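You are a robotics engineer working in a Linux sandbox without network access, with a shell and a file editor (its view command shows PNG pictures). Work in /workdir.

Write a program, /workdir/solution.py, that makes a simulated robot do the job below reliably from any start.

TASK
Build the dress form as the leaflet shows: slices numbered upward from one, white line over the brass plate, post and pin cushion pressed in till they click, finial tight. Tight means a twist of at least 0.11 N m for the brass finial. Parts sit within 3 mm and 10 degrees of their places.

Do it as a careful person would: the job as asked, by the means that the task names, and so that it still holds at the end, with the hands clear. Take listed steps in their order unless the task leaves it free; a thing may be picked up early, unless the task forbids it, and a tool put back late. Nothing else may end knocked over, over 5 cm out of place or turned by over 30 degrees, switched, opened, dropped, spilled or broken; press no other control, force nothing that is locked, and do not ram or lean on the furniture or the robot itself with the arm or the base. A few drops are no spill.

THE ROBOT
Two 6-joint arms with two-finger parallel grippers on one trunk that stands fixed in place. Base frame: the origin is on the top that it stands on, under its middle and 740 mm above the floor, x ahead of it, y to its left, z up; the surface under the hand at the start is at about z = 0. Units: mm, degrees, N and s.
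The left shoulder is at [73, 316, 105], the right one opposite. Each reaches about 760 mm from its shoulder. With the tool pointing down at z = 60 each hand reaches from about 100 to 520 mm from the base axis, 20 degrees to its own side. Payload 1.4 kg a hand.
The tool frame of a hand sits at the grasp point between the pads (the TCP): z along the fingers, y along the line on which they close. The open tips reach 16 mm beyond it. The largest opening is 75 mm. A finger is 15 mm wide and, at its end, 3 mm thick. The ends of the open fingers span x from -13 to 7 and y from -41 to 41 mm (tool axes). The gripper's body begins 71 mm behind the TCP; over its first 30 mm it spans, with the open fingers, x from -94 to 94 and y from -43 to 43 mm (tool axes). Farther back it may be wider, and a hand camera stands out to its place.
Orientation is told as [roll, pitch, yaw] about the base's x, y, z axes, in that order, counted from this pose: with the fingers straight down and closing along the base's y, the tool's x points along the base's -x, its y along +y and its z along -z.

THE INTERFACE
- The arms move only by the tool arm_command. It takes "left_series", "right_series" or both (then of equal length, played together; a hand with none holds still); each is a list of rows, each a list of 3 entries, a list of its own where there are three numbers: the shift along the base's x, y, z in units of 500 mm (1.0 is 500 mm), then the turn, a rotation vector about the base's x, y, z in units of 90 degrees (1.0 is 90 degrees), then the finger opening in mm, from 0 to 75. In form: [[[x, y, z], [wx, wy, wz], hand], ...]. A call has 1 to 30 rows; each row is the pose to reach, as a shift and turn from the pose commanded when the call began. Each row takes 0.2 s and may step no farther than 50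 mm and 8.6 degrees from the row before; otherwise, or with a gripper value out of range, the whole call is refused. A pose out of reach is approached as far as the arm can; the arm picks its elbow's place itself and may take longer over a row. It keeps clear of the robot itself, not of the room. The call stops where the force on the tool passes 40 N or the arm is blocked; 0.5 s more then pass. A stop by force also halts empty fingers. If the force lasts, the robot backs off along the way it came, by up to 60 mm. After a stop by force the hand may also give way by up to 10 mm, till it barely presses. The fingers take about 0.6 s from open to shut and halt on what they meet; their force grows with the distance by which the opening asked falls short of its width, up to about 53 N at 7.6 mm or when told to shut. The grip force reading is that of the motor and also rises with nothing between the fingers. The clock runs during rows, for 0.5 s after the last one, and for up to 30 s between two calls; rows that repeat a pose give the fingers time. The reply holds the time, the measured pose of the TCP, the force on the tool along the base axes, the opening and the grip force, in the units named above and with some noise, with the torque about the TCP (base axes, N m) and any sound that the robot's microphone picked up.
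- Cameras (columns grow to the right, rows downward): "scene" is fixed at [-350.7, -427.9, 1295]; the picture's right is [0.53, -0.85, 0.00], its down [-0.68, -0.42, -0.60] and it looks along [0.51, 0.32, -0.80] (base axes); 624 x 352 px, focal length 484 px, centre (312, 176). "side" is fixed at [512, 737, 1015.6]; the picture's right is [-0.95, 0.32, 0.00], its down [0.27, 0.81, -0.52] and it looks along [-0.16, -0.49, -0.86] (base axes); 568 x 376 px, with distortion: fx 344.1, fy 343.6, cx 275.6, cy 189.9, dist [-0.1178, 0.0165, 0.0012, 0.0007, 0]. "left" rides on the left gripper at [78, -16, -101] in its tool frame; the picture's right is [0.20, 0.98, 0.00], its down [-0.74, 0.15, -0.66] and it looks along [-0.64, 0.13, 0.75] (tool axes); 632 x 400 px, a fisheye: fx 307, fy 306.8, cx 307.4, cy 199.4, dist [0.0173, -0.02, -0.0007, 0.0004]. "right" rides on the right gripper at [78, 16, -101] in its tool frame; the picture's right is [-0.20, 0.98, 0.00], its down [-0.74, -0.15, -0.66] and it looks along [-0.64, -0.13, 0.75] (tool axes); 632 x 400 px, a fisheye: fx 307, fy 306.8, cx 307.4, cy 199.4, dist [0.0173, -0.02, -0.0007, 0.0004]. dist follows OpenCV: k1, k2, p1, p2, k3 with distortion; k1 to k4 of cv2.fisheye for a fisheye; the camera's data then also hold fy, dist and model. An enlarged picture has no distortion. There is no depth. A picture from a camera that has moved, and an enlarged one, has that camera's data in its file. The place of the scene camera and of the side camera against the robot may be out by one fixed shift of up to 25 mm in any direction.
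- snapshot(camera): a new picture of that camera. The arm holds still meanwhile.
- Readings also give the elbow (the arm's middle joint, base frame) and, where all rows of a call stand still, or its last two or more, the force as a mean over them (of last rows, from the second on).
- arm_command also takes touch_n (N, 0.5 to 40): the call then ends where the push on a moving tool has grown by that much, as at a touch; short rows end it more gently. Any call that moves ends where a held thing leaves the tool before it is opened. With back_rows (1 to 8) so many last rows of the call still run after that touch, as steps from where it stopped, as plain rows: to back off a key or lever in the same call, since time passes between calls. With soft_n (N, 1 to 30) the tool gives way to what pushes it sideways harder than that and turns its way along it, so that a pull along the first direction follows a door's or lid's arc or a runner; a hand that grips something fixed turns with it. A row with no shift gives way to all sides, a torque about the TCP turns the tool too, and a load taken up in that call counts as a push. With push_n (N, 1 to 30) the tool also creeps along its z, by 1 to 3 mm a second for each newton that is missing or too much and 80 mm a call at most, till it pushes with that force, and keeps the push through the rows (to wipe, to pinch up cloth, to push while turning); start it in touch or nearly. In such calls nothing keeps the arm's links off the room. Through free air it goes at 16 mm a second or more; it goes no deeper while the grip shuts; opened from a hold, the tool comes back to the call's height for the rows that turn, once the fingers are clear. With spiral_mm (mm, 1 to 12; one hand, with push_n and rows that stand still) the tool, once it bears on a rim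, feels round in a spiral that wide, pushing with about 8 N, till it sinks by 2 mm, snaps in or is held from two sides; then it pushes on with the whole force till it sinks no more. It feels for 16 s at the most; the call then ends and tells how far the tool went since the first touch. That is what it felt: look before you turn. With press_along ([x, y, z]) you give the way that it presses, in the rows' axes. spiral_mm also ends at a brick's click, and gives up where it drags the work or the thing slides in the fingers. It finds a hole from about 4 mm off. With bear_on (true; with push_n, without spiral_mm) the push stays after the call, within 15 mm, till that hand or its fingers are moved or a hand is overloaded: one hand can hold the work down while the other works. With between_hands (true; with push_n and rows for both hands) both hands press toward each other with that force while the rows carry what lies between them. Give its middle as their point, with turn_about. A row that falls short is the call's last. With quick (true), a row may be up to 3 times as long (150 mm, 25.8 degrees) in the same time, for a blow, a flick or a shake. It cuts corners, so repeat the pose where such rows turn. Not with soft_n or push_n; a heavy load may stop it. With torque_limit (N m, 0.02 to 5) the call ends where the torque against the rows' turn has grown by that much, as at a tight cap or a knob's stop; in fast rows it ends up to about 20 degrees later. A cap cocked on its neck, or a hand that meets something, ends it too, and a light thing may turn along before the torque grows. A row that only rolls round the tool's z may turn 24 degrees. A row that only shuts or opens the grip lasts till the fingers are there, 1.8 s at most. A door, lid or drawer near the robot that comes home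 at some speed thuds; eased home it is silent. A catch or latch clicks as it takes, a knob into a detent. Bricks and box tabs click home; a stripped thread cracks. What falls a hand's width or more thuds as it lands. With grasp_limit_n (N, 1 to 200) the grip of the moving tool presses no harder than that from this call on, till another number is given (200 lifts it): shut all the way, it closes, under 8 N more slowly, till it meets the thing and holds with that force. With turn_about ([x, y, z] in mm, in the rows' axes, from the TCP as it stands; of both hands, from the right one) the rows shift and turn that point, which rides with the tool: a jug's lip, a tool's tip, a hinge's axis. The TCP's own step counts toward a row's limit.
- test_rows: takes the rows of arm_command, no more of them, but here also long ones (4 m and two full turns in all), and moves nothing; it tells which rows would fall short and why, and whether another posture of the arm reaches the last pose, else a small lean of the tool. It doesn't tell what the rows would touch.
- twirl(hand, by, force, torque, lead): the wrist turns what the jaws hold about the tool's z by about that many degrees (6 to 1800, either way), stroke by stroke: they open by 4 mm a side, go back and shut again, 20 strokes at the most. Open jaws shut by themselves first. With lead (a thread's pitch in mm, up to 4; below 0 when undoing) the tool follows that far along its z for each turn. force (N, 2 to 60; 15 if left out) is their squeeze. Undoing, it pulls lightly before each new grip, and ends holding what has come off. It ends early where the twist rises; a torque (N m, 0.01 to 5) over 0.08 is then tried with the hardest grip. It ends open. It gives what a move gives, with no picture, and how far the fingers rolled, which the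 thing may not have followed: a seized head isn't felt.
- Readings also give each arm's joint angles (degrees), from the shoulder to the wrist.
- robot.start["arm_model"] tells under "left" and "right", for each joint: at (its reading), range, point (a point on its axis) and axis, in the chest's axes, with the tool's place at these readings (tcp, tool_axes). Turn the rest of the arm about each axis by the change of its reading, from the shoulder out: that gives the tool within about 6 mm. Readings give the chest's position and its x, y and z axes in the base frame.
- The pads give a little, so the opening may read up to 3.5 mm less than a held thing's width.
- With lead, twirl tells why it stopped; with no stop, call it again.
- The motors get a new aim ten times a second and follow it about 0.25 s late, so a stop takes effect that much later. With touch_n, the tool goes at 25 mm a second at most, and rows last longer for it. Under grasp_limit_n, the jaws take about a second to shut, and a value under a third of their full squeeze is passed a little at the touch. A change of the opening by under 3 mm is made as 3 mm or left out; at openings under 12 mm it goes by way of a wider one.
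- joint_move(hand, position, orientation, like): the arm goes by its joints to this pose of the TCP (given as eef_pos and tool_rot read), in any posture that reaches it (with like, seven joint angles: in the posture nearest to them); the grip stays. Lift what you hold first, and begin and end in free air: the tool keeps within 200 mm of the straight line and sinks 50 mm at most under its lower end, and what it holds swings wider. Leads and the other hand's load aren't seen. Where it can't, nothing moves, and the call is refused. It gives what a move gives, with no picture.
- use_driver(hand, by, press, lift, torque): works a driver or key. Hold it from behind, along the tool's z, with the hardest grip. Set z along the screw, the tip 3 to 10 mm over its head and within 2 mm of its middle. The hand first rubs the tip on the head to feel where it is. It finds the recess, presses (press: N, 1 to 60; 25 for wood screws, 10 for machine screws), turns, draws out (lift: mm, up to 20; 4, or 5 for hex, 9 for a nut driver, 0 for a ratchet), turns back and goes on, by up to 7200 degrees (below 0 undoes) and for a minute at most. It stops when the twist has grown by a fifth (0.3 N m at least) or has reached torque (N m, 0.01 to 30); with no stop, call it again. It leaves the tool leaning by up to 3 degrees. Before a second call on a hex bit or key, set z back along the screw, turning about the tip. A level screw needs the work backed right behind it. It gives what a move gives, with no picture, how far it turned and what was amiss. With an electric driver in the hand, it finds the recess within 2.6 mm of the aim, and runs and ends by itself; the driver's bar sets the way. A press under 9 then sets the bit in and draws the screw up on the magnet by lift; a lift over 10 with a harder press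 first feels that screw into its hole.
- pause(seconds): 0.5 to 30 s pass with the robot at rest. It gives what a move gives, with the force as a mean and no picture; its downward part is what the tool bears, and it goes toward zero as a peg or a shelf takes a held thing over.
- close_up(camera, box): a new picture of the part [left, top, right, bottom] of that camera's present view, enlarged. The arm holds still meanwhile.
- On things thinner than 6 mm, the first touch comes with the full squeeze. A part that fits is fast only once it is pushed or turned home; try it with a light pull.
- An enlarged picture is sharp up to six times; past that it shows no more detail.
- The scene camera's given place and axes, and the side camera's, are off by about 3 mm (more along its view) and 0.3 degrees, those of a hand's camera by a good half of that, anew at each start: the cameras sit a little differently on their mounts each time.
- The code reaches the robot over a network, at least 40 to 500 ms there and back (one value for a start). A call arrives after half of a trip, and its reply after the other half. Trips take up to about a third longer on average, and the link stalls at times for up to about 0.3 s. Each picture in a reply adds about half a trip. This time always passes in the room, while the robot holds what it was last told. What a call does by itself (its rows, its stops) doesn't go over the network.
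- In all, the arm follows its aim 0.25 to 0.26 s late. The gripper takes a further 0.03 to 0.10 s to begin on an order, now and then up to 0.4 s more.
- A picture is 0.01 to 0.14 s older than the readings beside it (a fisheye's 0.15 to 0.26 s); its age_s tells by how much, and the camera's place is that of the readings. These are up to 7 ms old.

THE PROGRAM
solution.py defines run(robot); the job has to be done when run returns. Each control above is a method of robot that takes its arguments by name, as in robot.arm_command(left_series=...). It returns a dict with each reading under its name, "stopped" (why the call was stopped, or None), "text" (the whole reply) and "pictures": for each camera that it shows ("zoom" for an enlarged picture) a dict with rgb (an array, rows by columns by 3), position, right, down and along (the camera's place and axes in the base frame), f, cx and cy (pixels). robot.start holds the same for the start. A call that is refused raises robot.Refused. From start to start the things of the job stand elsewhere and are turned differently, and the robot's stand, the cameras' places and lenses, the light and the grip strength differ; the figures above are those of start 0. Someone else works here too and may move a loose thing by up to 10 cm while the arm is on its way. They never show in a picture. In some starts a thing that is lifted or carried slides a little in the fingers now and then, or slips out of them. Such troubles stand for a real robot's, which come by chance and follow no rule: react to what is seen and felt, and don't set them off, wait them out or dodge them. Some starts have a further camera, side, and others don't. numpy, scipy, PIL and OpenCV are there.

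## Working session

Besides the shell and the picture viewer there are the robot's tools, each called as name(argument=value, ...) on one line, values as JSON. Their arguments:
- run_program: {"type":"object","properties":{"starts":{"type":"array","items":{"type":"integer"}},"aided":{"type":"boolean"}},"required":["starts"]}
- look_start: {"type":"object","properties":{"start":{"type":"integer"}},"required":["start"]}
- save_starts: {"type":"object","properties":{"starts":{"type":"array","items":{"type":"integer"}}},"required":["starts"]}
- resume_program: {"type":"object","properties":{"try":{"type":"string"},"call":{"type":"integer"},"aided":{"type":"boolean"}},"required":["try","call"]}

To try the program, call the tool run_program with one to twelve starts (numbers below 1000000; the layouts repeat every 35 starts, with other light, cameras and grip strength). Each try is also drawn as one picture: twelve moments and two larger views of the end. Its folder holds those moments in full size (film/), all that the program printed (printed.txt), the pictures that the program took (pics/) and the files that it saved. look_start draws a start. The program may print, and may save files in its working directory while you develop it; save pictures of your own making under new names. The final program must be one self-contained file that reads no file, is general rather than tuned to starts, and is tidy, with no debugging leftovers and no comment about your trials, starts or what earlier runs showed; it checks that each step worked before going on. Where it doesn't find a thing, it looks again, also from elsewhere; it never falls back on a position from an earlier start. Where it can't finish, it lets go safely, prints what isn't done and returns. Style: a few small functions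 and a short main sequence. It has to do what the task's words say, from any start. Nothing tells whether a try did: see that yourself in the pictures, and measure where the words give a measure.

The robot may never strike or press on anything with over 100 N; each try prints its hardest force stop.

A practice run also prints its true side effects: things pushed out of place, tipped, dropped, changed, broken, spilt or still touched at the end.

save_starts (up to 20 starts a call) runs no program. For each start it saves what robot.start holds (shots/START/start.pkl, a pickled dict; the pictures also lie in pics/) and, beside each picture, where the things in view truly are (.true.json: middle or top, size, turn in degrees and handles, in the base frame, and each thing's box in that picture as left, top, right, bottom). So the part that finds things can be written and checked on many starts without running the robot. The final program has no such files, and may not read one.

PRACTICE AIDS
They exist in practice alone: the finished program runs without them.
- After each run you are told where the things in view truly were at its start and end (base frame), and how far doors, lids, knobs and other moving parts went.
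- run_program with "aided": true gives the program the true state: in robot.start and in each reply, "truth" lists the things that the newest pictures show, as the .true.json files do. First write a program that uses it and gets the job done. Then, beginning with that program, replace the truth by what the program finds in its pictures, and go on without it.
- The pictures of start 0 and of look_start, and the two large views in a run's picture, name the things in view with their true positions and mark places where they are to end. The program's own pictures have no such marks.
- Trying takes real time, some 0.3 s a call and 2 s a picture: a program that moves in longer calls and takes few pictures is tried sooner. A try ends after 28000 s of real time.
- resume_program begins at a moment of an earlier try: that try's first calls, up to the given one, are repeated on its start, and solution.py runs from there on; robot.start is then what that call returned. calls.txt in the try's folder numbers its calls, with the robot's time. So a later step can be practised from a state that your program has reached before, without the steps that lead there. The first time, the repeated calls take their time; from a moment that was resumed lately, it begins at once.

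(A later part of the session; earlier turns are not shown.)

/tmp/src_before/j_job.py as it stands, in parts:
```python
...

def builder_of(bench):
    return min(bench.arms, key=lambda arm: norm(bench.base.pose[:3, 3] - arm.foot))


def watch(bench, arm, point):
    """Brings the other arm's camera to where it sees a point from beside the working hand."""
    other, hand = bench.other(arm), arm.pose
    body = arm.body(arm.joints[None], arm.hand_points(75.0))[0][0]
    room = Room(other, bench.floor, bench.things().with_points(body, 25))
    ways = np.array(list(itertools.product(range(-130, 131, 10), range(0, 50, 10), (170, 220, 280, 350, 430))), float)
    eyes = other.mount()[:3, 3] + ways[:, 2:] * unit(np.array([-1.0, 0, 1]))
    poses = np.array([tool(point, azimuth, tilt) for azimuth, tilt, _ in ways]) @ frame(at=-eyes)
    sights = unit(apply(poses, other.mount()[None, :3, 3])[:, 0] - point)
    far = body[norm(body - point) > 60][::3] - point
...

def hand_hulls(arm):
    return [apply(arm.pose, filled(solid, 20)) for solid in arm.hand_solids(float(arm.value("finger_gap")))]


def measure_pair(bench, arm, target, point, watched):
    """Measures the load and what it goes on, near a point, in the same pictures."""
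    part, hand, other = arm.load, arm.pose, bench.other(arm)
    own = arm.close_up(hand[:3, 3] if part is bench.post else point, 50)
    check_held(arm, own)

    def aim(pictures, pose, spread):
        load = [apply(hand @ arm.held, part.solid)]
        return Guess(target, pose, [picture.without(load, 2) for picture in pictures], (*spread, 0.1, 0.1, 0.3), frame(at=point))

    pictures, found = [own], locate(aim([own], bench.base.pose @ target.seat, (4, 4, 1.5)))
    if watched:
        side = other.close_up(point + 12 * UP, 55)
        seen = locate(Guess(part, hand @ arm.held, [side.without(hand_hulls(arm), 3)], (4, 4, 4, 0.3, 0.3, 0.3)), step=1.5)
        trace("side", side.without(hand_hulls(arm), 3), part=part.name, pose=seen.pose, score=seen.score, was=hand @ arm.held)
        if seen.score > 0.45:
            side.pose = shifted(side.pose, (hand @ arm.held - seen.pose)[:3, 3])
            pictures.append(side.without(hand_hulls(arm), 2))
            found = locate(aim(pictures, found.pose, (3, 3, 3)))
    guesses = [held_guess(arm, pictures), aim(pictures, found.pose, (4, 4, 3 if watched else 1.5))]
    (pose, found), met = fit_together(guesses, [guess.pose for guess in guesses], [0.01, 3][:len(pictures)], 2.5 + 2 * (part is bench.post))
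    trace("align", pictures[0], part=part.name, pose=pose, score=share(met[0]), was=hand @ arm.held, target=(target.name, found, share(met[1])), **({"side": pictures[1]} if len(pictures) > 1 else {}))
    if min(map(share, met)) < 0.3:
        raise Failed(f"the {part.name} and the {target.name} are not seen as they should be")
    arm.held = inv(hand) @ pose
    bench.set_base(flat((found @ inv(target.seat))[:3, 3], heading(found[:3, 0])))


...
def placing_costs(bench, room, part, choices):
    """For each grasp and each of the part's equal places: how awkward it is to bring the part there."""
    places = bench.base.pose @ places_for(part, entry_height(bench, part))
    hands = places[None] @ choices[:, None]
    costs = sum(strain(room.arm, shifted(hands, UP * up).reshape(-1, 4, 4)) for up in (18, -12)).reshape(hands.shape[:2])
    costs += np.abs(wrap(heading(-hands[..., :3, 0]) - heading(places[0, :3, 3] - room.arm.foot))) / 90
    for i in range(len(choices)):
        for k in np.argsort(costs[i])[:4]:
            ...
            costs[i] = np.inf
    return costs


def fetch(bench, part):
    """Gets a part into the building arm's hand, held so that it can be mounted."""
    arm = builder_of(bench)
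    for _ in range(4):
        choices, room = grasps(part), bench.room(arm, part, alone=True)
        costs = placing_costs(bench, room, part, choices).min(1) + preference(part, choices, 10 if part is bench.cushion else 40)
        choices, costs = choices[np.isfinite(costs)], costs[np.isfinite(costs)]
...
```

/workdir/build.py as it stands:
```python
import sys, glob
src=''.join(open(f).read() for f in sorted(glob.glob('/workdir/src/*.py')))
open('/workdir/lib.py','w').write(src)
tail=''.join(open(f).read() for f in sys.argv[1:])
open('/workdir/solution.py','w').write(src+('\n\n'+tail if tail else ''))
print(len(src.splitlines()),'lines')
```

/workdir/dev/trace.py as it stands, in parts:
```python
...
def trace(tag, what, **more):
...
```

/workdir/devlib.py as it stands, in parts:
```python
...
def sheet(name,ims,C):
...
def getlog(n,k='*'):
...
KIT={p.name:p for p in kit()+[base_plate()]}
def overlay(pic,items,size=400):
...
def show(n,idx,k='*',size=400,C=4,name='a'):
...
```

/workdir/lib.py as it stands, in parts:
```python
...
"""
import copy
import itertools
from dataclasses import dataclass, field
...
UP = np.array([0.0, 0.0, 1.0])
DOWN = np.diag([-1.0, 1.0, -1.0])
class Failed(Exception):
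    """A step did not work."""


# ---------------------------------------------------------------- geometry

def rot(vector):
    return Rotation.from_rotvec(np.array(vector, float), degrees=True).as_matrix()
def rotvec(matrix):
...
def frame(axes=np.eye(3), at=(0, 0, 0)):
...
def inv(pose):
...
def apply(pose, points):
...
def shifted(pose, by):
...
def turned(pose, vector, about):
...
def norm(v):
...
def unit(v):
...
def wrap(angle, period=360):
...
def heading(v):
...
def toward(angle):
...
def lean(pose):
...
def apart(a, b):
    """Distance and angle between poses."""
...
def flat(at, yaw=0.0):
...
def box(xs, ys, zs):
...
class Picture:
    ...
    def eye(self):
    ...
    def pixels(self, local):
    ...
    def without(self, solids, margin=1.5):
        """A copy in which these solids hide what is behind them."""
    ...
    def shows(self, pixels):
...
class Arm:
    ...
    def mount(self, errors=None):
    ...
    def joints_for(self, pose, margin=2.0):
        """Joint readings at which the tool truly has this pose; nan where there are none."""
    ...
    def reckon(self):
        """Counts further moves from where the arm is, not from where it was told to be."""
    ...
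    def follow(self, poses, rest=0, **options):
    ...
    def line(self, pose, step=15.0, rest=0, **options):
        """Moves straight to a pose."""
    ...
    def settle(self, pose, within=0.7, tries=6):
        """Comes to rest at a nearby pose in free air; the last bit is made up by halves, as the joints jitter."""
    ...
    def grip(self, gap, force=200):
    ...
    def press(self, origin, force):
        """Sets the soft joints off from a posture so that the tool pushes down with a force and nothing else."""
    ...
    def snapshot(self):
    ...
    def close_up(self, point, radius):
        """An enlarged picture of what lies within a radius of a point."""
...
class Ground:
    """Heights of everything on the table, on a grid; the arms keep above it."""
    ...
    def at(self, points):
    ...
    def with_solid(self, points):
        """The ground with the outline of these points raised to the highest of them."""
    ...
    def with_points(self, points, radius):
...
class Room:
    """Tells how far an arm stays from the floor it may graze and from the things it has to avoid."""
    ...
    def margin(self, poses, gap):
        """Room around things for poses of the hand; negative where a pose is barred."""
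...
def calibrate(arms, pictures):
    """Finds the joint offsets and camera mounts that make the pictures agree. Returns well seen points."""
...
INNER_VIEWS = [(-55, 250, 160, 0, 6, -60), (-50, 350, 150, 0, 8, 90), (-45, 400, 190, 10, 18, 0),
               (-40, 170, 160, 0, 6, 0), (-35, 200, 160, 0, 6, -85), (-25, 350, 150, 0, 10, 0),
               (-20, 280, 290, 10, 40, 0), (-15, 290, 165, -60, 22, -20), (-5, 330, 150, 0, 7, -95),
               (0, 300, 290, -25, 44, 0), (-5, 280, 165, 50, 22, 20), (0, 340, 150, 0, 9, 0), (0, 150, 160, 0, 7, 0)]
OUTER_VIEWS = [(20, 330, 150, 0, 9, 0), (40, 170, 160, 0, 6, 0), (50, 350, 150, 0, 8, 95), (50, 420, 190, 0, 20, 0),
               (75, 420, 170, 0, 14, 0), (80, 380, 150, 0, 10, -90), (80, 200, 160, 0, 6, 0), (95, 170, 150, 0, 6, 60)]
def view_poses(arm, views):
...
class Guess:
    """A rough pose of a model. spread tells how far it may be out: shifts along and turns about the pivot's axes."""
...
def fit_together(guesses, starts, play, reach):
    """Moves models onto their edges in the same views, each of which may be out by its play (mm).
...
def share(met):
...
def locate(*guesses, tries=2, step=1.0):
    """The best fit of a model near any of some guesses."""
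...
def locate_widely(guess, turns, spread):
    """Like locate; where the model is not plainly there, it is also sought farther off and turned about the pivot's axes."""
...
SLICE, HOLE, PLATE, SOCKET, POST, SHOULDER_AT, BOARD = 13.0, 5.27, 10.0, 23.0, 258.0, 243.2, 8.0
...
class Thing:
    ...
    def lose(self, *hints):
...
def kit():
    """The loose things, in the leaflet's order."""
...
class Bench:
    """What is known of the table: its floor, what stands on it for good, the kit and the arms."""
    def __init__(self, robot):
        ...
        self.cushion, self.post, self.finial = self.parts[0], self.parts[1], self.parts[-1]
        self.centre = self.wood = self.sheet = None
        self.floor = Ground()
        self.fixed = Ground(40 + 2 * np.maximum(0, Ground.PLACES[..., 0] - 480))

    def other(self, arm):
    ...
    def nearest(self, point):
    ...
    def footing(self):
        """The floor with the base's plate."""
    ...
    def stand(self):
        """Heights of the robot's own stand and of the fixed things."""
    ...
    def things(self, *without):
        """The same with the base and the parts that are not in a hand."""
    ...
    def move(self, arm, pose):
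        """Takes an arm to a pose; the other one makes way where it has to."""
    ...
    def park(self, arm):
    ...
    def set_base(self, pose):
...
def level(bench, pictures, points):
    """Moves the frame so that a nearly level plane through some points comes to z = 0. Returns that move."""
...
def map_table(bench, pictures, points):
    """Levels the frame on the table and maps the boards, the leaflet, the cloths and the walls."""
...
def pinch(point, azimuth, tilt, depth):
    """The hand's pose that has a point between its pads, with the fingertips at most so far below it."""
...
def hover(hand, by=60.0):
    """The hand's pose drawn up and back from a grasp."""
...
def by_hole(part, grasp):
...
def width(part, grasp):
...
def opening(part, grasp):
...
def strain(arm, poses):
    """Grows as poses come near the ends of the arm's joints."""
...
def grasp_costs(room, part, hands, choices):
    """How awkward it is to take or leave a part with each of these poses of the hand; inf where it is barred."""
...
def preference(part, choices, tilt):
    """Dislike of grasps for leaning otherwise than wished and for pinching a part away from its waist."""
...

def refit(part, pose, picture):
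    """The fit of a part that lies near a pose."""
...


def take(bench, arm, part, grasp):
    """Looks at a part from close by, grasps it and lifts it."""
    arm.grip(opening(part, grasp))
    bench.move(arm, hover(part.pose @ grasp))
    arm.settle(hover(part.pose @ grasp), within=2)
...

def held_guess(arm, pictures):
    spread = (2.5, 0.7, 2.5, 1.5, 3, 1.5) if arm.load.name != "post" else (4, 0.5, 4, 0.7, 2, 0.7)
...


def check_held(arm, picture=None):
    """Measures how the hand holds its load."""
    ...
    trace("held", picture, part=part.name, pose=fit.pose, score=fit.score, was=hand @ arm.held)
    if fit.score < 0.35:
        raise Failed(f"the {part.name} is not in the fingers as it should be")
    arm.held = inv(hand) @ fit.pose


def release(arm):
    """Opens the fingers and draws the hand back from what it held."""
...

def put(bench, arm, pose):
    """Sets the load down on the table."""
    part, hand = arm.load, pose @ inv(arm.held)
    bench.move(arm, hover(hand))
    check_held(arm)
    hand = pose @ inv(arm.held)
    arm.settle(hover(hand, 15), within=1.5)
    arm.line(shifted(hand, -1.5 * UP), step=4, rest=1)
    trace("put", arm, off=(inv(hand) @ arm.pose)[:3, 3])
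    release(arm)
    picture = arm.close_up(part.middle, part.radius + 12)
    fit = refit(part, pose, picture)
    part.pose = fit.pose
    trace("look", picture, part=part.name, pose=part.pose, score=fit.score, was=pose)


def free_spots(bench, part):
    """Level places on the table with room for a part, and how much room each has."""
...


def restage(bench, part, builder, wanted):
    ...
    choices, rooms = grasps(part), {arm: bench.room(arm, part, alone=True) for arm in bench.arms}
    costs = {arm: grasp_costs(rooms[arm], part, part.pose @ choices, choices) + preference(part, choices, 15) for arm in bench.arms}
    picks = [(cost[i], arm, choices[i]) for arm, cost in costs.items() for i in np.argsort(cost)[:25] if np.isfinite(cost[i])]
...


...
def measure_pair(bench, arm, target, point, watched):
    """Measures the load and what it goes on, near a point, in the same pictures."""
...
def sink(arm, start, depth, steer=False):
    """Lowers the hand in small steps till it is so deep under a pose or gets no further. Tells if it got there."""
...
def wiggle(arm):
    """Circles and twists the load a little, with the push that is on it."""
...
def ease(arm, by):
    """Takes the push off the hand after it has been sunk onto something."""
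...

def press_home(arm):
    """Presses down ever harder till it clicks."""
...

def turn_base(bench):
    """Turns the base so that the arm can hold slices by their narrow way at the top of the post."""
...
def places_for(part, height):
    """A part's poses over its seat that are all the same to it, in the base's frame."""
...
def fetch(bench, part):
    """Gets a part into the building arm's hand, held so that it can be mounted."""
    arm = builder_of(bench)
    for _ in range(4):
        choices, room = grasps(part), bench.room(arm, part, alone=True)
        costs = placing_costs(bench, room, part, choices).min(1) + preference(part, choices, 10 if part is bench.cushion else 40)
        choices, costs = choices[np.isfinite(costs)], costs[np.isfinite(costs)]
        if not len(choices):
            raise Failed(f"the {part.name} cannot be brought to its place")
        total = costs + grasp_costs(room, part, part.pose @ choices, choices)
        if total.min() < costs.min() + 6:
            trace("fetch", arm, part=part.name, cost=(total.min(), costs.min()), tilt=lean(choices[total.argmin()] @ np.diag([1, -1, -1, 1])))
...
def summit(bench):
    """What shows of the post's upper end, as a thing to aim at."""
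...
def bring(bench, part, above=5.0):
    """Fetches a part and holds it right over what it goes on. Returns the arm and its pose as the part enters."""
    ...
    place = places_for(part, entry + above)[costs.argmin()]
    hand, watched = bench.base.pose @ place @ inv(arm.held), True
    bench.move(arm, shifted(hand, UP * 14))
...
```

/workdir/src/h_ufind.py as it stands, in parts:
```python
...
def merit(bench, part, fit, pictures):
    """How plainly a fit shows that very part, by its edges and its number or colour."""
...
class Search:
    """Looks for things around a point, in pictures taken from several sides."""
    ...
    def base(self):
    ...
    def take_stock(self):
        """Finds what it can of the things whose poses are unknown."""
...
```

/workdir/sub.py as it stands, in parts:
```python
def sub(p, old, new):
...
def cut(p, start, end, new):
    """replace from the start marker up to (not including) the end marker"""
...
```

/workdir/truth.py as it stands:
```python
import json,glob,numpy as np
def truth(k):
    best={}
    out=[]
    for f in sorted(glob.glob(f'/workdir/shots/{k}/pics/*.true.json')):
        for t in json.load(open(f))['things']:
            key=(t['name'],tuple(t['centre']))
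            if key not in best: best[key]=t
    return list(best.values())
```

```bash
cd /workdir; cat > src/h_view.py <<'E'


# ---------------------------------------------------------------- looking

def viewpoint(bench, arm, points, dislike):
    """Brings an arm's camera to where it sees some points; dislike rates the way from their middle to the eye."""
    point, body = np.mean(points, 0), bench.other(arm).points
    ways = np.array(list(itertools.product(range(0, 360, 12), range(-10, 51, 10), (170, 220, 280, 350, 430), (22, 38, 52))), float)
    ahead = arm.mount()[:3, 3] + ways[:, 2:3] * rot(-ways[:, 3:] * [0, 1, 0])[..., 2]
    poses = frame(rot(ways[:, :1] * UP) @ rot(-ways[:, 1:2] * [0, 1, 0]) @ DOWN, point) @ frame(at=-ahead)
    poses = np.concatenate([arm.pose[None], poses[np.isfinite(arm.joints_for(poses)[:, 0])]])
    cameras = poses @ arm.mount()
    sights, distances = unit(cameras[:, :3, 3] - point), norm(cameras[:, :3, 3] - point)
    lines = point + (cameras[:, None, :3, 3] - point) * np.linspace(0.1, 1, 30)[:, None]
    hidden = (bench.stand().at(lines) > lines[..., 2] + 8).any(1) | (unit(body[norm(body - point) > 60][::3] - point) @ sights.T > np.cos(0.2)).any(0)
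    unseen = 1 - arm.fisheye.shows(arm.fisheye.pixels(apply(inv(cameras), np.array(points)))).mean(1)
    costs = dislike(sights, distances) + 5 * hidden + 10 * unseen + strain(arm, poses) + 0.6 * (np.arange(len(poses)) > 0)
    room = Room(arm, Ground(bench.footing().heights + 45), bench.things().with_points(body, 25))
    for best in np.array_split(np.argsort(costs), 10):
        best = best[room.margin(poses[best], 75.0) >= 14]
        if len(best):
            arm.grip(75) if arm.gap < 75 else None
            return bench.move(arm, poses[best[0]]) if best[0] else None
    raise Failed(f"no place for the {arm.name} camera")


def around(point, radius):
    """A point and six others beside, over and under it."""
    return point + radius * np.concatenate([np.zeros((1, 3)), np.eye(3), -np.eye(3)])


def free_arm(bench, point):
    """The arm nearest to a point, with the other one out of its way."""
    arm = bench.nearest(point)
    bench.park(bench.other(arm))
    return arm


def look_around(bench, point, reach=150):
    """Searches the table around a point in enlarged pictures from four sides."""
    arm, pictures = free_arm(bench, point), []

    def dislike(sights, distances):
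        alike = sum(np.exp(-norm(sights - unit(picture.eye - point)) / 0.3) for picture in pictures)
        return np.abs(distances - 330) / 100 + 4 * (1 - sights[:, 2]) + 5 * alike

    for _ in range(4):
        viewpoint(bench, arm, around(point, reach / 2) * [1, 1, 0], dislike)
        pictures.append(arm.close_up(point, reach))
        trace("around", pictures[-1], part="base", at=point)
    search = Search(bench, pictures, point, reach, 0.42)
    known = set(search.found)
    search.take_stock()
    trace("found", point.round(), **{part.name: (round(value, 2), part.middle.round()) for part, value in search.found.items() if part not in known})


def seek(bench, thing):
    """Finds a thing whose pose is unknown: where it may be, and else all over the table."""
    tiles = [bench.centre + (x, y, 0) for x in (-230, -30, 170) for y in range(-500, 501, 200)]
    start, visited = (thing.hints or [bench.centre])[0], []
    while thing.pose is None and (thing.hints or tiles):
        point = (thing.hints or tiles).pop(0 if thing.hints else np.argmin(norm(tiles - start)))
        if all(norm(point - other) > 50 for other in visited):
            visited.append(point)
            look_around(bench, point)
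    if thing.pose is None:
        raise Missing(f"the {thing.name} is nowhere to be seen")
    thing.hints = []


def examine_post(bench):
    """Measures the lying post by its two ends; where it lies high, it has two rests under it."""
    post = bench.post
    arm, ends = free_arm(bench, post.middle), apply(post.pose, np.outer([5, POST - 5], UP))
    viewpoint(bench, arm, np.concatenate([around(end, 25) for end in ends]), lambda sights, distances: distances / 200 + 4 * (1 - sights[:, 2]))
    pictures, middle = [arm.close_up(end, 50) for end in ends], flat(post.middle, heading(post.pose[:3, 2]))
    fit = locate(*(Guess(post, turned(post.pose, UP * turn, post.middle), pictures, (12, 3, 1.5, 1, 1, 1), middle) for turn in (0, 180)), tries=4)
    trace("ends", pictures[0], part="post", pose=fit.pose, score=fit.score, was=post.pose, side=pictures[1])
    if fit.score < 0.42:
        post.lose(post.middle)
        raise Failed("the post is not where it was")
    post.pose = fit.pose
    for place in apply(post.pose, np.outer([50, 208], UP)):
        if place[2] - bench.floor.at(place) > 12:
            rest = box((-7, 7), (-14, 14), (-6, -5)).reshape(-1, 3)
            bench.fixed = bench.fixed.with_solid(apply(flat(place, heading(post.pose[:3, 2])), rest))


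def tour(bench, views, middle=None):
    """Pictures from those views that have room and, if its middle is known, are over the work."""
    pictures = []
    for arm in bench.arms:
        for pose in view_poses(arm, views):
            if bench.room(arm, alone=True).margin(pose, arm.gap) > 0 and (middle is None or abs(pose[1, 3] - middle) < 520):
                bench.move(arm, pose)
                pictures.append(arm.snapshot())
        bench.park(arm)
    return pictures


def survey(bench):
    """Calibrates the arms, maps the table and finds the kit."""
    pictures = bench.pictures = bench.pictures + tour(bench, INNER_VIEWS + bench.rng.normal(0, 3 * bool(bench.pictures), (1, 6)))
    points = calibrate(bench.arms, pictures)
    leaflet = points[(points[:, 2] > 50) & (points[:, 0] > 480)]
    pictures += tour(bench, OUTER_VIEWS, np.median(leaflet[:, 1]) if len(leaflet) else 0)
    map_table(bench, pictures, calibrate(bench.arms, pictures))
    search = Search(bench, pictures, bench.centre, 560, 0.34)
    search.take_stock()
    trace("stock", np.median(leaflet[:, 1]), **{thing.name: (round(value, 2), thing.middle.round(), round(lean(thing.pose))) for thing, value in search.found.items()})
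    lying = [apply(part.pose, np.zeros(3)) for part in search.found if part.number and lean(part.pose) < 4]
    if len(lying) > 6:
        residue = np.array(lying) - bench.floor.at(np.array(lying))[:, None] * UP
        trace("residue", residue[:, 2].round(1))
        level(bench, pictures, residue[np.abs(residue[:, 2] - np.median(residue[:, 2])) < 4])
E
python3 - <<'E'
from sub import *
sub('a_geom','''    """A step did not work."""
''','''    """A step did not work."""


class Missing(Exception):
    """A part is not to be found."""
''')
sub('g_bench','''        self.centre = self.wood = self.sheet = None
''','''        self.centre = self.wood = self.sheet = None
        self.pictures, self.rng = [], np.random.default_rng(0)
''')
p='i_handle'
sub(p,'''    return cost


def refit''','''    return cost


def worn(part, choices):
    """Dislike of grasps that are like those that have already failed."""
    return sum(0.7 * (apart(choices, grasp)[1] < 12) for grasp in part.tried)


def refit''')
cut(p,'def refit','def held_guess','''def look_at(bench, arm, part):
    """Measures a part that lies on the table before the hand."""
    picture, was = arm.close_up(part.middle, part.radius + 12), part.pose
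    if part is bench.post:
        guess = Guess(part, was, [picture], (4, 2, 2, 1, 1, 0.5), was @ frame(at=UP * part.waist))
    else:
        guess = Guess(part, was, [picture], (5, 5, 1.5, 2, 2, 5 if part.number or lean(was) > 45 else 0.1))
    fit = locate(guess)
    value = merit(bench, part, fit, [picture])
    trace("look", picture, part=part.name, pose=fit.pose, score=value, was=was)
    if value < (0.7 if part.number else 0.45):
        part.lose(part.middle)
        raise Failed(f"the {part.name} is not where it was")
    part.pose = fit.pose


def approach(arm, hand, hole):
    """Takes the open fingers from above to a grasp. Tells if they got there."""
    if hole:
        for _ in range(3):
            arm.settle(shifted(hand, 9 * UP))
            arm.line(shifted(hand, -2 * UP), step=3, rest=1)
            if abs((inv(hand) @ arm.pose)[1, 3]) < 1.8:
                break
    else:
        arm.settle(hover(hand, 20))
        arm.line(hand, step=6, rest=1)
        if apart(arm.pose, hand)[0] < 4.5:
            arm.settle(hand, within=1, tries=2)
    trace("at", arm, off=(inv(hand) @ arm.pose)[:3, 3])
    return apart(arm.pose, hand)[0] < 4.5


def take(bench, arm, part, grasp):
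    """Looks at a part from close by, grasps it and lifts it."""
    arm.grip(opening(part, grasp))
    bench.move(arm, hover(part.pose @ grasp))
    arm.settle(hover(part.pose @ grasp), within=2)
    look_at(bench, arm, part)
    hand, force = part.pose @ grasp, 200 if part in (bench.cushion, bench.post, bench.finial) else 20 if by_hole(part, grasp) else 30
    part.tried.append(grasp)
    if not (approach(arm, hand, by_hole(part, grasp)) and -6 < arm.grip(0, force) - width(part, grasp) < 3):
        arm.grip(opening(part, grasp))
        arm.line(hover(hand), rest=1)
        raise Failed(f"the fingers missed the {part.name}")
    trace("gripped", arm, want=width(part, grasp))
    arm.load, arm.held = part, inv(arm.pose) @ part.pose
    arm.held[1, 3] = inv(grasp)[1, 3]
    arm.line(hover(hand), rest=1)
    check_held(arm)


''')
sub(p,'''    if fit.score < 0.35:
        raise Failed(f"the {part.name} is not in the fingers as it should be")''','''    if fit.score < 0.35 or arm.empty:
        raise Failed(f"the {part.name} is not in the fingers as it should be")''')
cut(p,'def put','def free_spots','''def put(bench, arm, pose):
    """Sets the load down on the table."""
    part = arm.load
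    bench.move(arm, hover(pose @ inv(arm.held)))
    with contextlib.suppress(Failed):
        check_held(arm)
    hand = pose @ inv(arm.held)
    arm.settle(hover(hand, 15), within=1.5)
    arm.line(shifted(hand, -1.5 * UP), step=4, rest=1)
    trace("put", arm, off=(inv(hand) @ arm.pose)[:3, 3])
    release(arm)
    part.pose = pose
    look_at(bench, arm, part)


''')
sub(p,'''+ preference(part, choices, 15) for arm''','''+ preference(part, choices, 15) + worn(part, choices) for arm''')
sub(p,'''    take(bench, arm, part, grasp)
    put(bench, arm, pose)
''','''    take(bench, arm, part, grasp)
    put(bench, arm, pose)
    part.tried.pop()
''')
sub('a_geom','import copy\n','import contextlib\nimport copy\n')
p='j_job'
cut(p,'def builder_of','def measure_pair','''def builder_of(bench):
    return bench.nearest(bench.base.pose[:3, 3])


def watch(bench, arm, point):
    """Brings the other arm's camera to where it sees a point from beside the working hand."""
    def dislike(sights, distances):
        return distances / 120 + 2 * (1 - np.abs(sights @ arm.pose[:3, 1])) + 3 * np.abs(sights[:, 2] - 0.35)

    viewpoint(bench, bench.other(arm), around(point, 20), dislike)


''')
s=open('src/j_job.py').read().replace('hand_hulls(arm)','arm.hulls'); open('src/j_job.py','w').write(s)
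E
sed -n 20,75p src/j_job.py
```

```text
    own = arm.close_up(hand[:3, 3] if part is bench.post else point, 50)
    check_held(arm, own)

    def aim(pictures, pose, spread):
        load = [apply(hand @ arm.held, part.solid)]
        return Guess(target, pose, [picture.without(load, 2) for picture in pictures], (*spread, 0.1, 0.1, 0.3), frame(at=point))

    pictures, found = [own], locate(aim([own], bench.base.pose @ target.seat, (4, 4, 1.5)))
    if watched:
        side = other.close_up(point + 12 * UP, 55)
        seen = locate(Guess(part, hand @ arm.held, [side.without(arm.hulls, 3)], (4, 4, 4, 0.3, 0.3, 0.3)), step=1.5)
        trace("side", side.without(arm.hulls, 3), part=part.name, pose=seen.pose, score=seen.score, was=hand @ arm.held)
        if seen.score > 0.45:
            side.pose = shifted(side.pose, (hand @ arm.held - seen.pose)[:3, 3])
            pictures.append(side.without(arm.hulls, 2))
            found = locate(aim(pictures, found.pose, (3, 3, 3)))
    guesses = [held_guess(arm, pictures), aim(pictures, found.pose, (4, 4, 3 if watched else 1.5))]
    (pose, found), met = fit_together(guesses, [guess.pose for guess in guesses], [0.01, 3][:len(pictures)], 2.5 + 2 * (part is bench.post))
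    trace("align", pictures[0], part=part.name, pose=pose, score=share(met[0]), was=hand @ arm.held, target=(target.name, found, share(met[1])), **({"side": pictures[1]} if len(pictures) > 1 else {}))
    if min(map(share, met)) < 0.3:
        raise Failed(f"the {part.name} and the {target.name} are not seen as they should be")
    arm.held = inv(hand) @ pose
    bench.set_base(flat((found @ inv(target.seat))[:3, 3], heading(found[:3, 0])))


def align(bench, arm, target, place, watched):
    """Holds the load at a place in the base's frame, as the cameras see it against the target."""
    for _ in range(5):
        was = bench.base.pose
        arm.settle(was @ place @ inv(arm.held), within=0.6)
        measure_pair(bench, arm, target, (was @ place)[:3, 3] - 10 * UP, watched)
        error = inv(bench.base.pose @ place) @ arm.pose @ arm.held
        trace("error", arm, error=error[:3, 3], turn=rotvec(error))
        if norm(error[:3, 3] * [1, 1, 0.5]) < 1.5 and norm(rotvec(error)) < 1.5 and apart(was, bench.base.pose)[0] < 1:
            return
    if norm(error[:2, 3]) > 2.5 or norm(rotvec(error)) > 2.5:
        raise Failed(f"the {arm.load.name} cannot be held steady over its place")


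def sink(arm, start, depth, steer=False):
    """Lowers the hand in small steps till it is so deep under a pose or gets no further. Tells if it got there."""
    lead = 0.0
    while (left := arm.pose[2, 3] - start[2, 3] + depth) > 1 and lead < 12:
        was, by = arm.pose, min(3.5, left + 0.5)
        stopped = arm.line(shifted(arm.goal, 0.7 * steer * (start - was)[:3, 3] * [1, 1, 0] - by * UP))
        lead = 12 if stopped else max(0.0, lead + by + (arm.pose - was)[2, 3])
        trace("sink", arm, depth=(start - arm.pose)[2, 3], lead=lead, off=(arm.pose - start)[:2, 3], turn=rotvec(arm.pose @ inv(start)))
    return lead < 12


def wiggle(arm):
    """Circles and twists the load a little, with the push that is on it."""
    hand, axis = arm.goal, (arm.pose @ arm.held)[:3, 3]
    arm.follow([shifted(turned(hand, UP * 2.5 * np.sin(np.radians(a / 2)), axis), 3 * toward(a)) for a in range(0, 720, 45)] + [hand])
    trace("wiggle", arm)
```

```bash
cd /workdir; export OMP_NUM_THREADS=1 OPENBLAS_NUM_THREADS=1; cat > t_fin.py <<'E'
from devlib import *
L=[x for x in getlog(29) if x[0]=='finial']; ims=[]
fin,ring,neck=KIT['finial'],KIT['neck ring'],KIT['neck']
for i,(t,p,m) in enumerate(L):
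    c=m['pose'][:3,3]; q=p.without([apply(m['pose'],fin.solid)],.5)
    top=Thing('top',np.concatenate([x.shape+np.pad(x.seat[:3,3]-fin.seat[:3,3],(0,10)) for x in (neck,ring)]),ring.solid)
    row=[]
    for model,pose in ((ring,flat([*c[:2],253.5-8])),(top,flat([*c[:2],253.5]))):
        f=locate(Guess(model,pose,[q],(.5,.5,2,.3,.3,.1))); row.append(f'{f.score:.2f} {(c[2]-f.pose[2,3]-8*(model is ring)):.1f}')
    print(i,round(m['score'],2),row)
    if i in (0,10,len(L)-1): ims.append(overlay(p,[(fin,m['pose']),(top,f.pose)],450))
sheet('a',ims,3)
E
python3 t_fin.py
```

```text
0 0.84 ['0.62 9.0', '0.53 9.0']
1 0.77 ['0.70 8.9', '0.73 9.0']
2 0.6 ['0.42 8.2', '0.56 8.8']
3 0.64 ['0.39 7.8', '0.62 8.5']
4 0.76 ['0.48 7.4', '0.60 8.0']
5 0.71 ['0.44 7.1', '0.62 7.8']
6 0.7 ['0.42 6.8', '0.63 7.4']
7 0.71 ['0.46 6.5', '0.67 7.2']
8 0.75 ['0.42 6.1', '0.65 6.9']
9 0.68 ['0.48 5.5', '0.64 6.5']
10 0.76 ['0.44 5.4', '0.45 5.7']
11 0.73 ['0.50 5.2', '0.47 5.2']
12 0.77 ['0.41 4.9', '0.42 4.9']
13 0.75 ['0.42 4.1', '0.47 4.1']
14 0.77 ['0.44 4.0', '0.48 4.4']
15 0.76 ['0.43 4.0', '0.44 4.2']
16 0.75 ['0.45 3.7', '0.49 4.1']
17 0.76 ['0.42 3.4', '0.61 4.1']
18 0.68 ['0.45 3.1', '0.47 3.2']
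19 0.78 ['0.44 2.7', '0.67 3.4']
20 0.73 ['0.47 2.5', '0.65 3.2']
```

View /workdir/v/a.png

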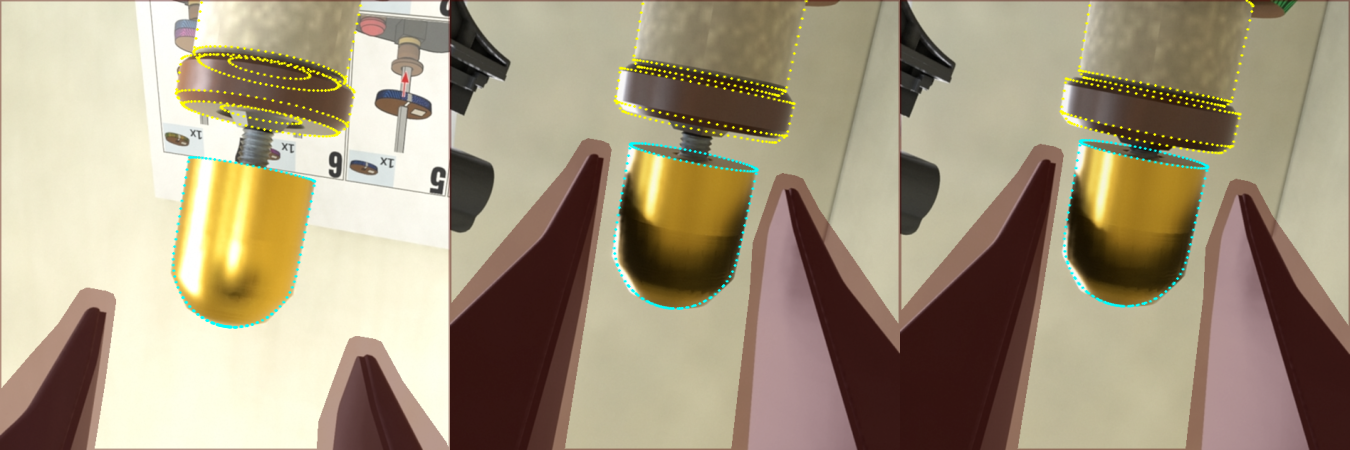

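```bash
cd /workdir; python3 - <<'E'
from sub import *
p='j_job'
cut(p,'def measure_pair','def sink','''def measure_pair(bench, arm, target, point):
    """Measures the load and what it goes on, near a point, in the same pictures."""
    part, hand = arm.load, arm.pose
    own = arm.close_up(hand[:3, 3] if part is bench.post else point, 50)
    check_held(arm, own)

    def aim(pictures, pose, spread):
        load = [apply(hand @ arm.held, part.solid)]
        return Guess(target, pose, [picture.without(load, 2) for picture in pictures], (*spread, 0.1, 0.1, 0.3), frame(at=point))

    pictures, found = [own], locate(aim([own], bench.base.pose @ target.seat, (4, 4, 1.5)))
    side = bench.other(arm).close_up(point + 12 * UP, 55)
    seen = locate(Guess(part, hand @ arm.held, [side.without(arm.hulls, 3)], (4, 4, 4, 0.3, 0.3, 0.3)), step=1.5)
    trace("side", side.without(arm.hulls, 3), part=part.name, pose=seen.pose, score=seen.score, was=hand @ arm.held)
    if seen.score > 0.38:
        side.pose = shifted(side.pose, (hand @ arm.held - seen.pose)[:3, 3])
        pictures.append(side.without(arm.hulls, 2))
        found = locate(aim(pictures, found.pose, (3, 3, 3)))
    guesses = [held_guess(arm, pictures), aim(pictures, found.pose, (4, 4, 1.5 * len(pictures)))]
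    (pose, found), met = fit_together(guesses, [guess.pose for guess in guesses], [0.01, 3][:len(pictures)], 2.5 + 2 * (part is bench.post))
    trace("align", pictures[0], part=part.name, pose=pose, score=share(met[0]), was=hand @ arm.held, target=(target.name, found, share(met[1])), **({"side": pictures[1]} if len(pictures) > 1 else {}))
    if min(map(share, met)) < 0.3:
        raise Failed(f"the {part.name} and the {target.name} are not seen as they should be")
    arm.held = inv(hand) @ pose
    bench.set_base(flat((found @ inv(target.seat))[:3, 3], heading(found[:3, 0])))


def align(bench, arm, target, place):
    """Holds the load at a place in the base's frame, as the cameras see it against the target."""
    for _ in range(5):
        was = bench.base.pose
        arm.settle(was @ place @ inv(arm.held), within=0.6)
        measure_pair(bench, arm, target, (was @ place)[:3, 3] - 10 * UP)
        error = inv(bench.base.pose @ place) @ arm.pose @ arm.held
        trace("error", arm, error=error[:3, 3], turn=rotvec(error))
        if norm(error[:3, 3] * [1, 1, 0.5]) < 1.5 and norm(rotvec(error)) < 1.5 and apart(was, bench.base.pose)[0] < 1:
            return
    if norm(error[:2, 3]) > 2.5 or norm(rotvec(error)) > 2.5:
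        raise Failed(f"the {arm.load.name} cannot be held steady over its place")


''')
cut(p,'def press_home','def turn_base','''def depth_of(arm, entry):
    return (entry - arm.pose)[2, 3]


def lift_off(arm, entry, why):
    """Draws the load straight up from what it was to go on, and gives up this attempt."""
    arm.line(shifted(arm.goal, UP * (entry - arm.goal)[2, 3] + 18 * UP), step=5, rest=1)
    raise Failed(f"the {arm.load.name} {why}")


def press_home(arm):
    """Presses down ever harder till it clicks."""
    arm.aim = origin = arm.joints
    for force in range(6, 37, 5):
        if arm.clicked or arm.press(origin, force):
            break
        trace("press", arm, force=force)
    arm.press(arm.joints, 1)
    arm.reckon()
    return arm.clicked


def look_at_base(bench, arm):
    base, hiding = bench.base, [part.points for part in bench.parts if part.mounted]
    picture = arm.close_up(base.pose[:3, 3], 65).without(hiding)
    fit = locate(Guess(base, base.pose, [picture], (6, 6, 1.5, 0.2, 0.2, 3)))
    trace("base", picture, part="base", pose=fit.pose, score=fit.score, was=base.pose)
    if fit.score < 0.4:
        base.lose(base.middle)
        raise Failed("the base is not where it was")
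    bench.set_base(fit.pose)


def check_base(bench):
    """Measures where the base stands, from the side of its brass plate; seeks it if it is not there."""
    with contextlib.suppress(Failed):
        if bench.base.pose is not None:
            pose = bench.base.pose
            arm, wished = free_arm(bench, pose[:3, 3]), unit(UP - pose[:3, 0])
            viewpoint(bench, arm, around(pose[:3, 3], 40), lambda sights, distances: distances / 200 + 2 * norm(sights - wished))
            look_at_base(bench, arm)
    seek(bench, bench.base)
    bench.set_base(bench.base.pose)


''')
sub(p,'''        total = costs + grasp_costs(room, part, part.pose @ choices, choices)
        if total.min() < costs.min() + 6:''','''        total = costs + grasp_costs(room, part, part.pose @ choices, choices) + worn(part, choices)
        if total.min() < costs.min() + 6 + len(part.tried):''')
sub(p,'''    arm = builder_of(bench)
    for _ in range(4):
''','''    arm = builder_of(bench)
    seek(bench, part)
    if part is bench.post:
        examine_post(bench)
    for _ in range(4):
''')
cut(p,'    hand, watched = ',None,'''    bench.move(arm, shifted(bench.base.pose @ place @ inv(arm.held), UP * 14))
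    watch(bench, arm, apply(bench.base.pose, place[:3, 3]))
    align(bench, arm, summit(bench) if entry == POST else bench.base, place)
    arm.sounds = ""
    return arm, shifted(bench.base.pose @ place @ inv(arm.held), -UP * above)


def mount_cushion(bench, cushion):
    arm, entry = bring(bench, cushion)
    sink(arm, entry, 0, steer=True)
    sink(arm, entry, 11.5)
    if not press_home(arm):
        lift_off(arm, entry, "does not click")
    release(arm)


def backed(hand, by):
    return shifted(hand, -by * hand[..., :3, 2])


def mount_post(bench, post):
    """Stands the post in its socket, and then takes it by its top to press it home."""
    arm = builder_of(bench)
    if post.pose is None or lean(post.pose) > 20:
        arm, entry = bring(bench, post, 9)
        sink(arm, entry, 0, steer=True)
        if not sink(arm, entry, SOCKET - 3) and depth_of(arm, entry) < 12:
            wiggle(arm)
            ease(arm, 6)
            sink(arm, entry, SOCKET - 3)
        if depth_of(arm, entry) < 12:
            lift_off(arm, entry, "does not enter its socket")
        release(arm)
    post.pose = bench.base.pose @ frame(at=UP * 4)
    choices = np.array([pinch(UP * (POST - below), azimuth, tilt, 9) for azimuth in range(0, 360, 90) for tilt in (10, 15, 20, 25) for below in (55, 65)])
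    hands, radial = post.pose @ choices, heading(post.pose[:3, 3] - arm.foot)
    cost = strain(arm, hands) + strain(arm, backed(hands, 30)) + np.abs(choices[:, 2, 2] + 1) * 10 + np.abs(wrap(heading(-hands[:, :3, 0]) - radial)) / 30
    before = shifted(hands[cost.argmin()], -55 * toward(heading(-hands[cost.argmin(), :3, 0])) - 20 * UP)
    arm.grip(40)
    bench.move(arm, before)
    arm.settle(before, within=1.5)
    picture = arm.close_up(apply(post.pose, UP * 170), 45)
    fit = locate(Guess(post, post.pose, [picture], (4, 4, 0.3, 0.3, 0.3, 0.5), post.pose @ frame(at=UP * 200)))
    trace("top", picture, part="post", pose=fit.pose, score=fit.score, was=post.pose)
    if fit.score < 0.35:
        post.lose(post.middle)
        raise Failed("the post does not stand in its socket")
    arm.line(fit.pose @ choices[cost.argmin()], step=6, rest=1)
    arm.settle(fit.pose @ choices[cost.argmin()])
    clicked = arm.grip(0) > 5 and press_home(arm)
    arm.grip(40)
    arm.line(before, rest=1)
    if not clicked:
        raise Failed("the post does not click")


def thread(bench, part):
    """Puts a part over the post's tip, guides it down as far as the hand can, and lets it slide home."""
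    arm, entry = bring(bench, part)
    if by_hole(part, inv(arm.held)):
        if not sink(arm, entry, 7.5, steer=True):
            lift_off(arm, entry, "does not go over the tip")
    else:
        room = bench.room(arm, *(other for other in bench.parts if other is not bench.post))
        depths = np.arange(1, POST - part.seat[2, 3], 3.0)
        clear = room.margin(shifted(entry, -UP * depths[:, None]), opening(part, inv(arm.held))) >= 4
        depth = depths[np.logical_and.accumulate(clear)].max(initial=8)
        passed = sink(arm, entry, min(depth, 10), steer=True) and sink(arm, entry, min(depth, 22))
        if not passed:
            wiggle(arm)
            ease(arm, 6)
            if not sink(arm, entry, min(depth, 22)):
                lift_off(arm, entry, "does not go over the post")
        stopped = arm.line(shifted(arm.goal, UP * (depth_of(arm, entry) - depth)), step=5, touch_n=5)
        trace("down", arm, depth=depth_of(arm, entry), want=depth, off=(arm.pose - entry)[:2, 3], stopped=str(stopped))
    release(arm)


def on_post(bench, part, height):
    """Looks from the side for a part on the post, at about a height over the base. Returns its pose or None."""
    pose = bench.base.pose @ places_for(part, height)[0]
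    arm, point = bench.other(builder_of(bench)), apply(pose, UP * part.height)
    viewpoint(bench, arm, around(point, 25), lambda sights, distances: distances / 250 + 2 * np.abs(sights[:, 2] - 0.65))
    post = apply(bench.base.pose, box((-5, 5), (-5, 5), (height + part.height, POST)).reshape(-1, 3))
    picture = arm.close_up(point, part.radius + 18).without([post, *bench.other(arm).hulls], 0.5)
    guess = Guess(part, pose, [picture], (2.5, 2.5, 3, 1, 1, 2 if part.number else 0.1))
    if height == part.seat[2, 3]:
        fit = locate(guess)
    else:
        fit = locate_widely(guess, itertools.product((0, 12, -12), (0, 12, -12), (0,)), (3, 3, 5, 6, 6, 6))
    value = merit(bench, part, fit, [picture])
    trace("seat", picture, part=part.name, pose=fit.pose, score=fit.score, was=pose, merit=value)
    return fit.pose if max(value, fit.score - 0.1) > 0.4 else None


def shake_down(bench, part):
    """Pinches a part that has caught on the post's tip, and wiggles it."""
    arm = free_arm(bench, part.middle)
    hand = pinch(part.middle, heading(part.middle - arm.foot), 45, 6)
    arm.grip(75)
    bench.move(arm, backed(hand, 45))
    arm.line(hand, step=6, rest=1)
    arm.grip(0, 6)
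    wiggle(arm)
    arm.grip(75)
    arm.line(backed(hand, 45), rest=1)


def mount_on_post(bench, part):
    """Threads a part on the post. One that has left the hand may be on the post already."""
    if part.pose is not None or not part.tried:
        thread(bench, part)
    if on_post(bench, part, part.seat[2, 3]) is not None:
        return
    part.pose = on_post(bench, part, SHOULDER_AT)
    if part.pose is not None:
        shake_down(bench, part)
    else:
        seek(bench, part if part.hints else part.lose(bench.base.middle) or part)
        raise Failed(f"the {part.name} lies on the table")
    part.lose(bench.base.middle)
    raise Failed(f"the {part.name} had caught on the tip")


def finial_gap(bench, arm):
    """Measures the finial on the tip. Returns its height over the neck ring."""
    finial, ring = bench.finial, bench.parts[-2]
    picture = arm.close_up(finial.middle - 6 * UP, 40)
    fit = locate(Guess(finial, flat(finial.pose[:3, 3]), [picture], (2, 2, 2, 0.3, 0.3, 0.1)))
    trace("finial", picture, part="finial", pose=fit.pose, score=fit.score, was=flat(finial.pose[:3, 3]))
    if fit.score < 0.4:
        finial.lose(finial.middle)
        raise Failed("the finial is not on the tip")
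    finial.pose = fit.pose
    below = locate(Guess(ring, flat([*fit.pose[:2, 3], ring.pose[2, 3]]), [picture.without([finial.points], 0.5)], (0.5, 0.5, 2, 0.3, 0.3, 0.1)))
    return (fit.pose - below.pose)[2, 3] - ring.height


def swing_range(bench, arm, hand):
    """The angles between which the hand can swing about the post's axis."""
    angles, room = np.arange(-52, 53, 4.0), bench.room(arm, *bench.parts[-3:], bench.post)
    poses = np.array([turned(hand, UP * angle, bench.finial.middle) for angle in angles])
    free = (room.margin(poses, 36) >= 8) & (strain(arm, poses) + strain(arm, shifted(poses, -10 * UP)) < 2)
    stretches, _ = ndimage.label(free)
    angles = angles[stretches == stretches[len(angles) // 2]]
    if not free[len(free) // 2] or np.ptp(angles) < 30:
        raise Failed("no room to turn the finial")
    return angles.min(), angles.max()


def swing(arm, hand, axis, end, **options):
    """Swings the hand about an upright axis to an angle from a pose."""
    start = wrap(heading(arm.pose[:3, 1]) - heading(hand[:3, 1]))
    angles = np.linspace(start, end, int(abs(end - start) / 6) + 2)[1:]
    arm.reckon()
    return arm.follow([turned(hand, UP * angle, axis) for angle in angles], rest=2, **options)


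def stroke(arm, hand, axis, start, end, torque):
    """Turns the finial by one stroke. Tells if that was ended by the torque."""
    swing(arm, hand, axis, start)
    arm.settle(turned(hand, UP * start, axis), 1.2, 3)
    arm.grip(0, 40)
    T0 = arm.value("wrist_torque")
    stopped = swing(arm, shifted(hand, -0.5 * UP), axis, end, torque_limit=torque)
    trace("swing", arm, a=wrap(heading(arm.pose[:3, 1]) - heading(hand[:3, 1])), T0=100 * T0, T=100 * arm.value("wrist_torque"), stopped=str(stopped))
    arm.grip(36)
    return "torque" in str(stopped)


def mount_finial(bench, finial):
    """Sets the finial on the tip and screws it down till two strokes in a row end at the torque."""
    if finial.pose is None or finial.pose[2, 3] < POST / 2:
        arm, entry = bring(bench, finial)
        sink(arm, entry, 0, steer=True)
        if not sink(arm, entry, 9):
            ease(arm, 8)
        if depth_of(arm, entry) < 3:
            lift_off(arm, entry, "does not go over the tip")
        release(arm)
    arm, stops = free_arm(bench, finial.middle), 0

    def hand():
        return pinch(apply(finial.pose, UP * 9), heading(finial.middle - arm.foot), 65, 6)

    arm.grip(36)
    bench.move(arm, backed(hand(), 45))
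    finial_gap(bench, arm)
    low, high = swing_range(bench, arm, hand())
    arm.line(hand(), step=8, rest=1)
    try:
        for _ in range(int(4000 / (high - low))):
            gap = finial_gap(bench, arm)
            trace("gap", round(gap, 1))
            if stops >= 2 and gap < 4.5:
                return
            if stops >= 2:
                stroke(arm, hand(), finial.middle, low, high, 0.35)
                stops = 0
            else:
                stops = (stops + 1) * stroke(arm, hand(), finial.middle, high, low, 0.18)
        raise Failed("the finial does not get tight")
    finally:
        arm.reckon()
        arm.line(backed(arm.pose, 45), rest=1)
''')
E
cat > src/k_main.py <<'E'


# ---------------------------------------------------------------- the main sequence

def mount(bench, part):
    steps = {bench.cushion: mount_cushion, bench.post: mount_post, bench.finial: mount_finial}
    steps.get(part, mount_on_post)(bench, part)
    part.mounted, part.pose = True, bench.base.pose @ part.seat


def locate_all(bench):
    """Takes a closer look for whatever the survey did not show."""
    for thing in (bench.base, *bench.parts):
        seek(bench, thing)
    examine_post(bench)


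def free_hands(bench):
    """Puts back what the hands hold, or notes where it has left them."""
    for arm in bench.arms:
        arm.reckon()
        if arm.load and arm.empty:
            arm.load.lose(arm.pose[:3, 3], arm.load.middle)
            arm.load = None
            arm.line(hover(arm.pose, 30), rest=1)
        elif arm.load:
            put(bench, arm, arm.load.pose)


def persist(bench, step, *args, attempts=7):
    """Does a step; where it goes wrong, frees the hands, looks at the base and tries again."""
    for attempt in range(attempts):
        try:
            if attempt:
                free_hands(bench)
            if attempt and step is not survey:
                check_base(bench)
            return step(bench, *args)
        except (Failed, bench.arms[0].robot.Refused) as failure:
            print("Trying again:", failure)
            trace("FAILED", failure)
    raise Missing(f"it went wrong {attempts} times")


def leave(bench):
    """Takes both hands, empty, away from the work."""
    with contextlib.suppress(Failed):
        free_hands(bench)
    for arm in bench.arms:
        with contextlib.suppress(Failed):
            bench.park(arm)


def run(robot):
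    bench = Bench(robot)
    try:
        persist(bench, survey)
        persist(bench, locate_all)
        persist(bench, turn_base)
        for part in bench.parts:
            persist(bench, mount, part)
        print("The dress form is built.")
    except Missing as reason:
        print(f"Giving up, as {reason}. Not mounted:", ", ".join(part.name for part in bench.parts if not part.mounted))
    leave(bench)
E
python3 build.py; python3 -c "import lib"
```

```text
2320 lines
```

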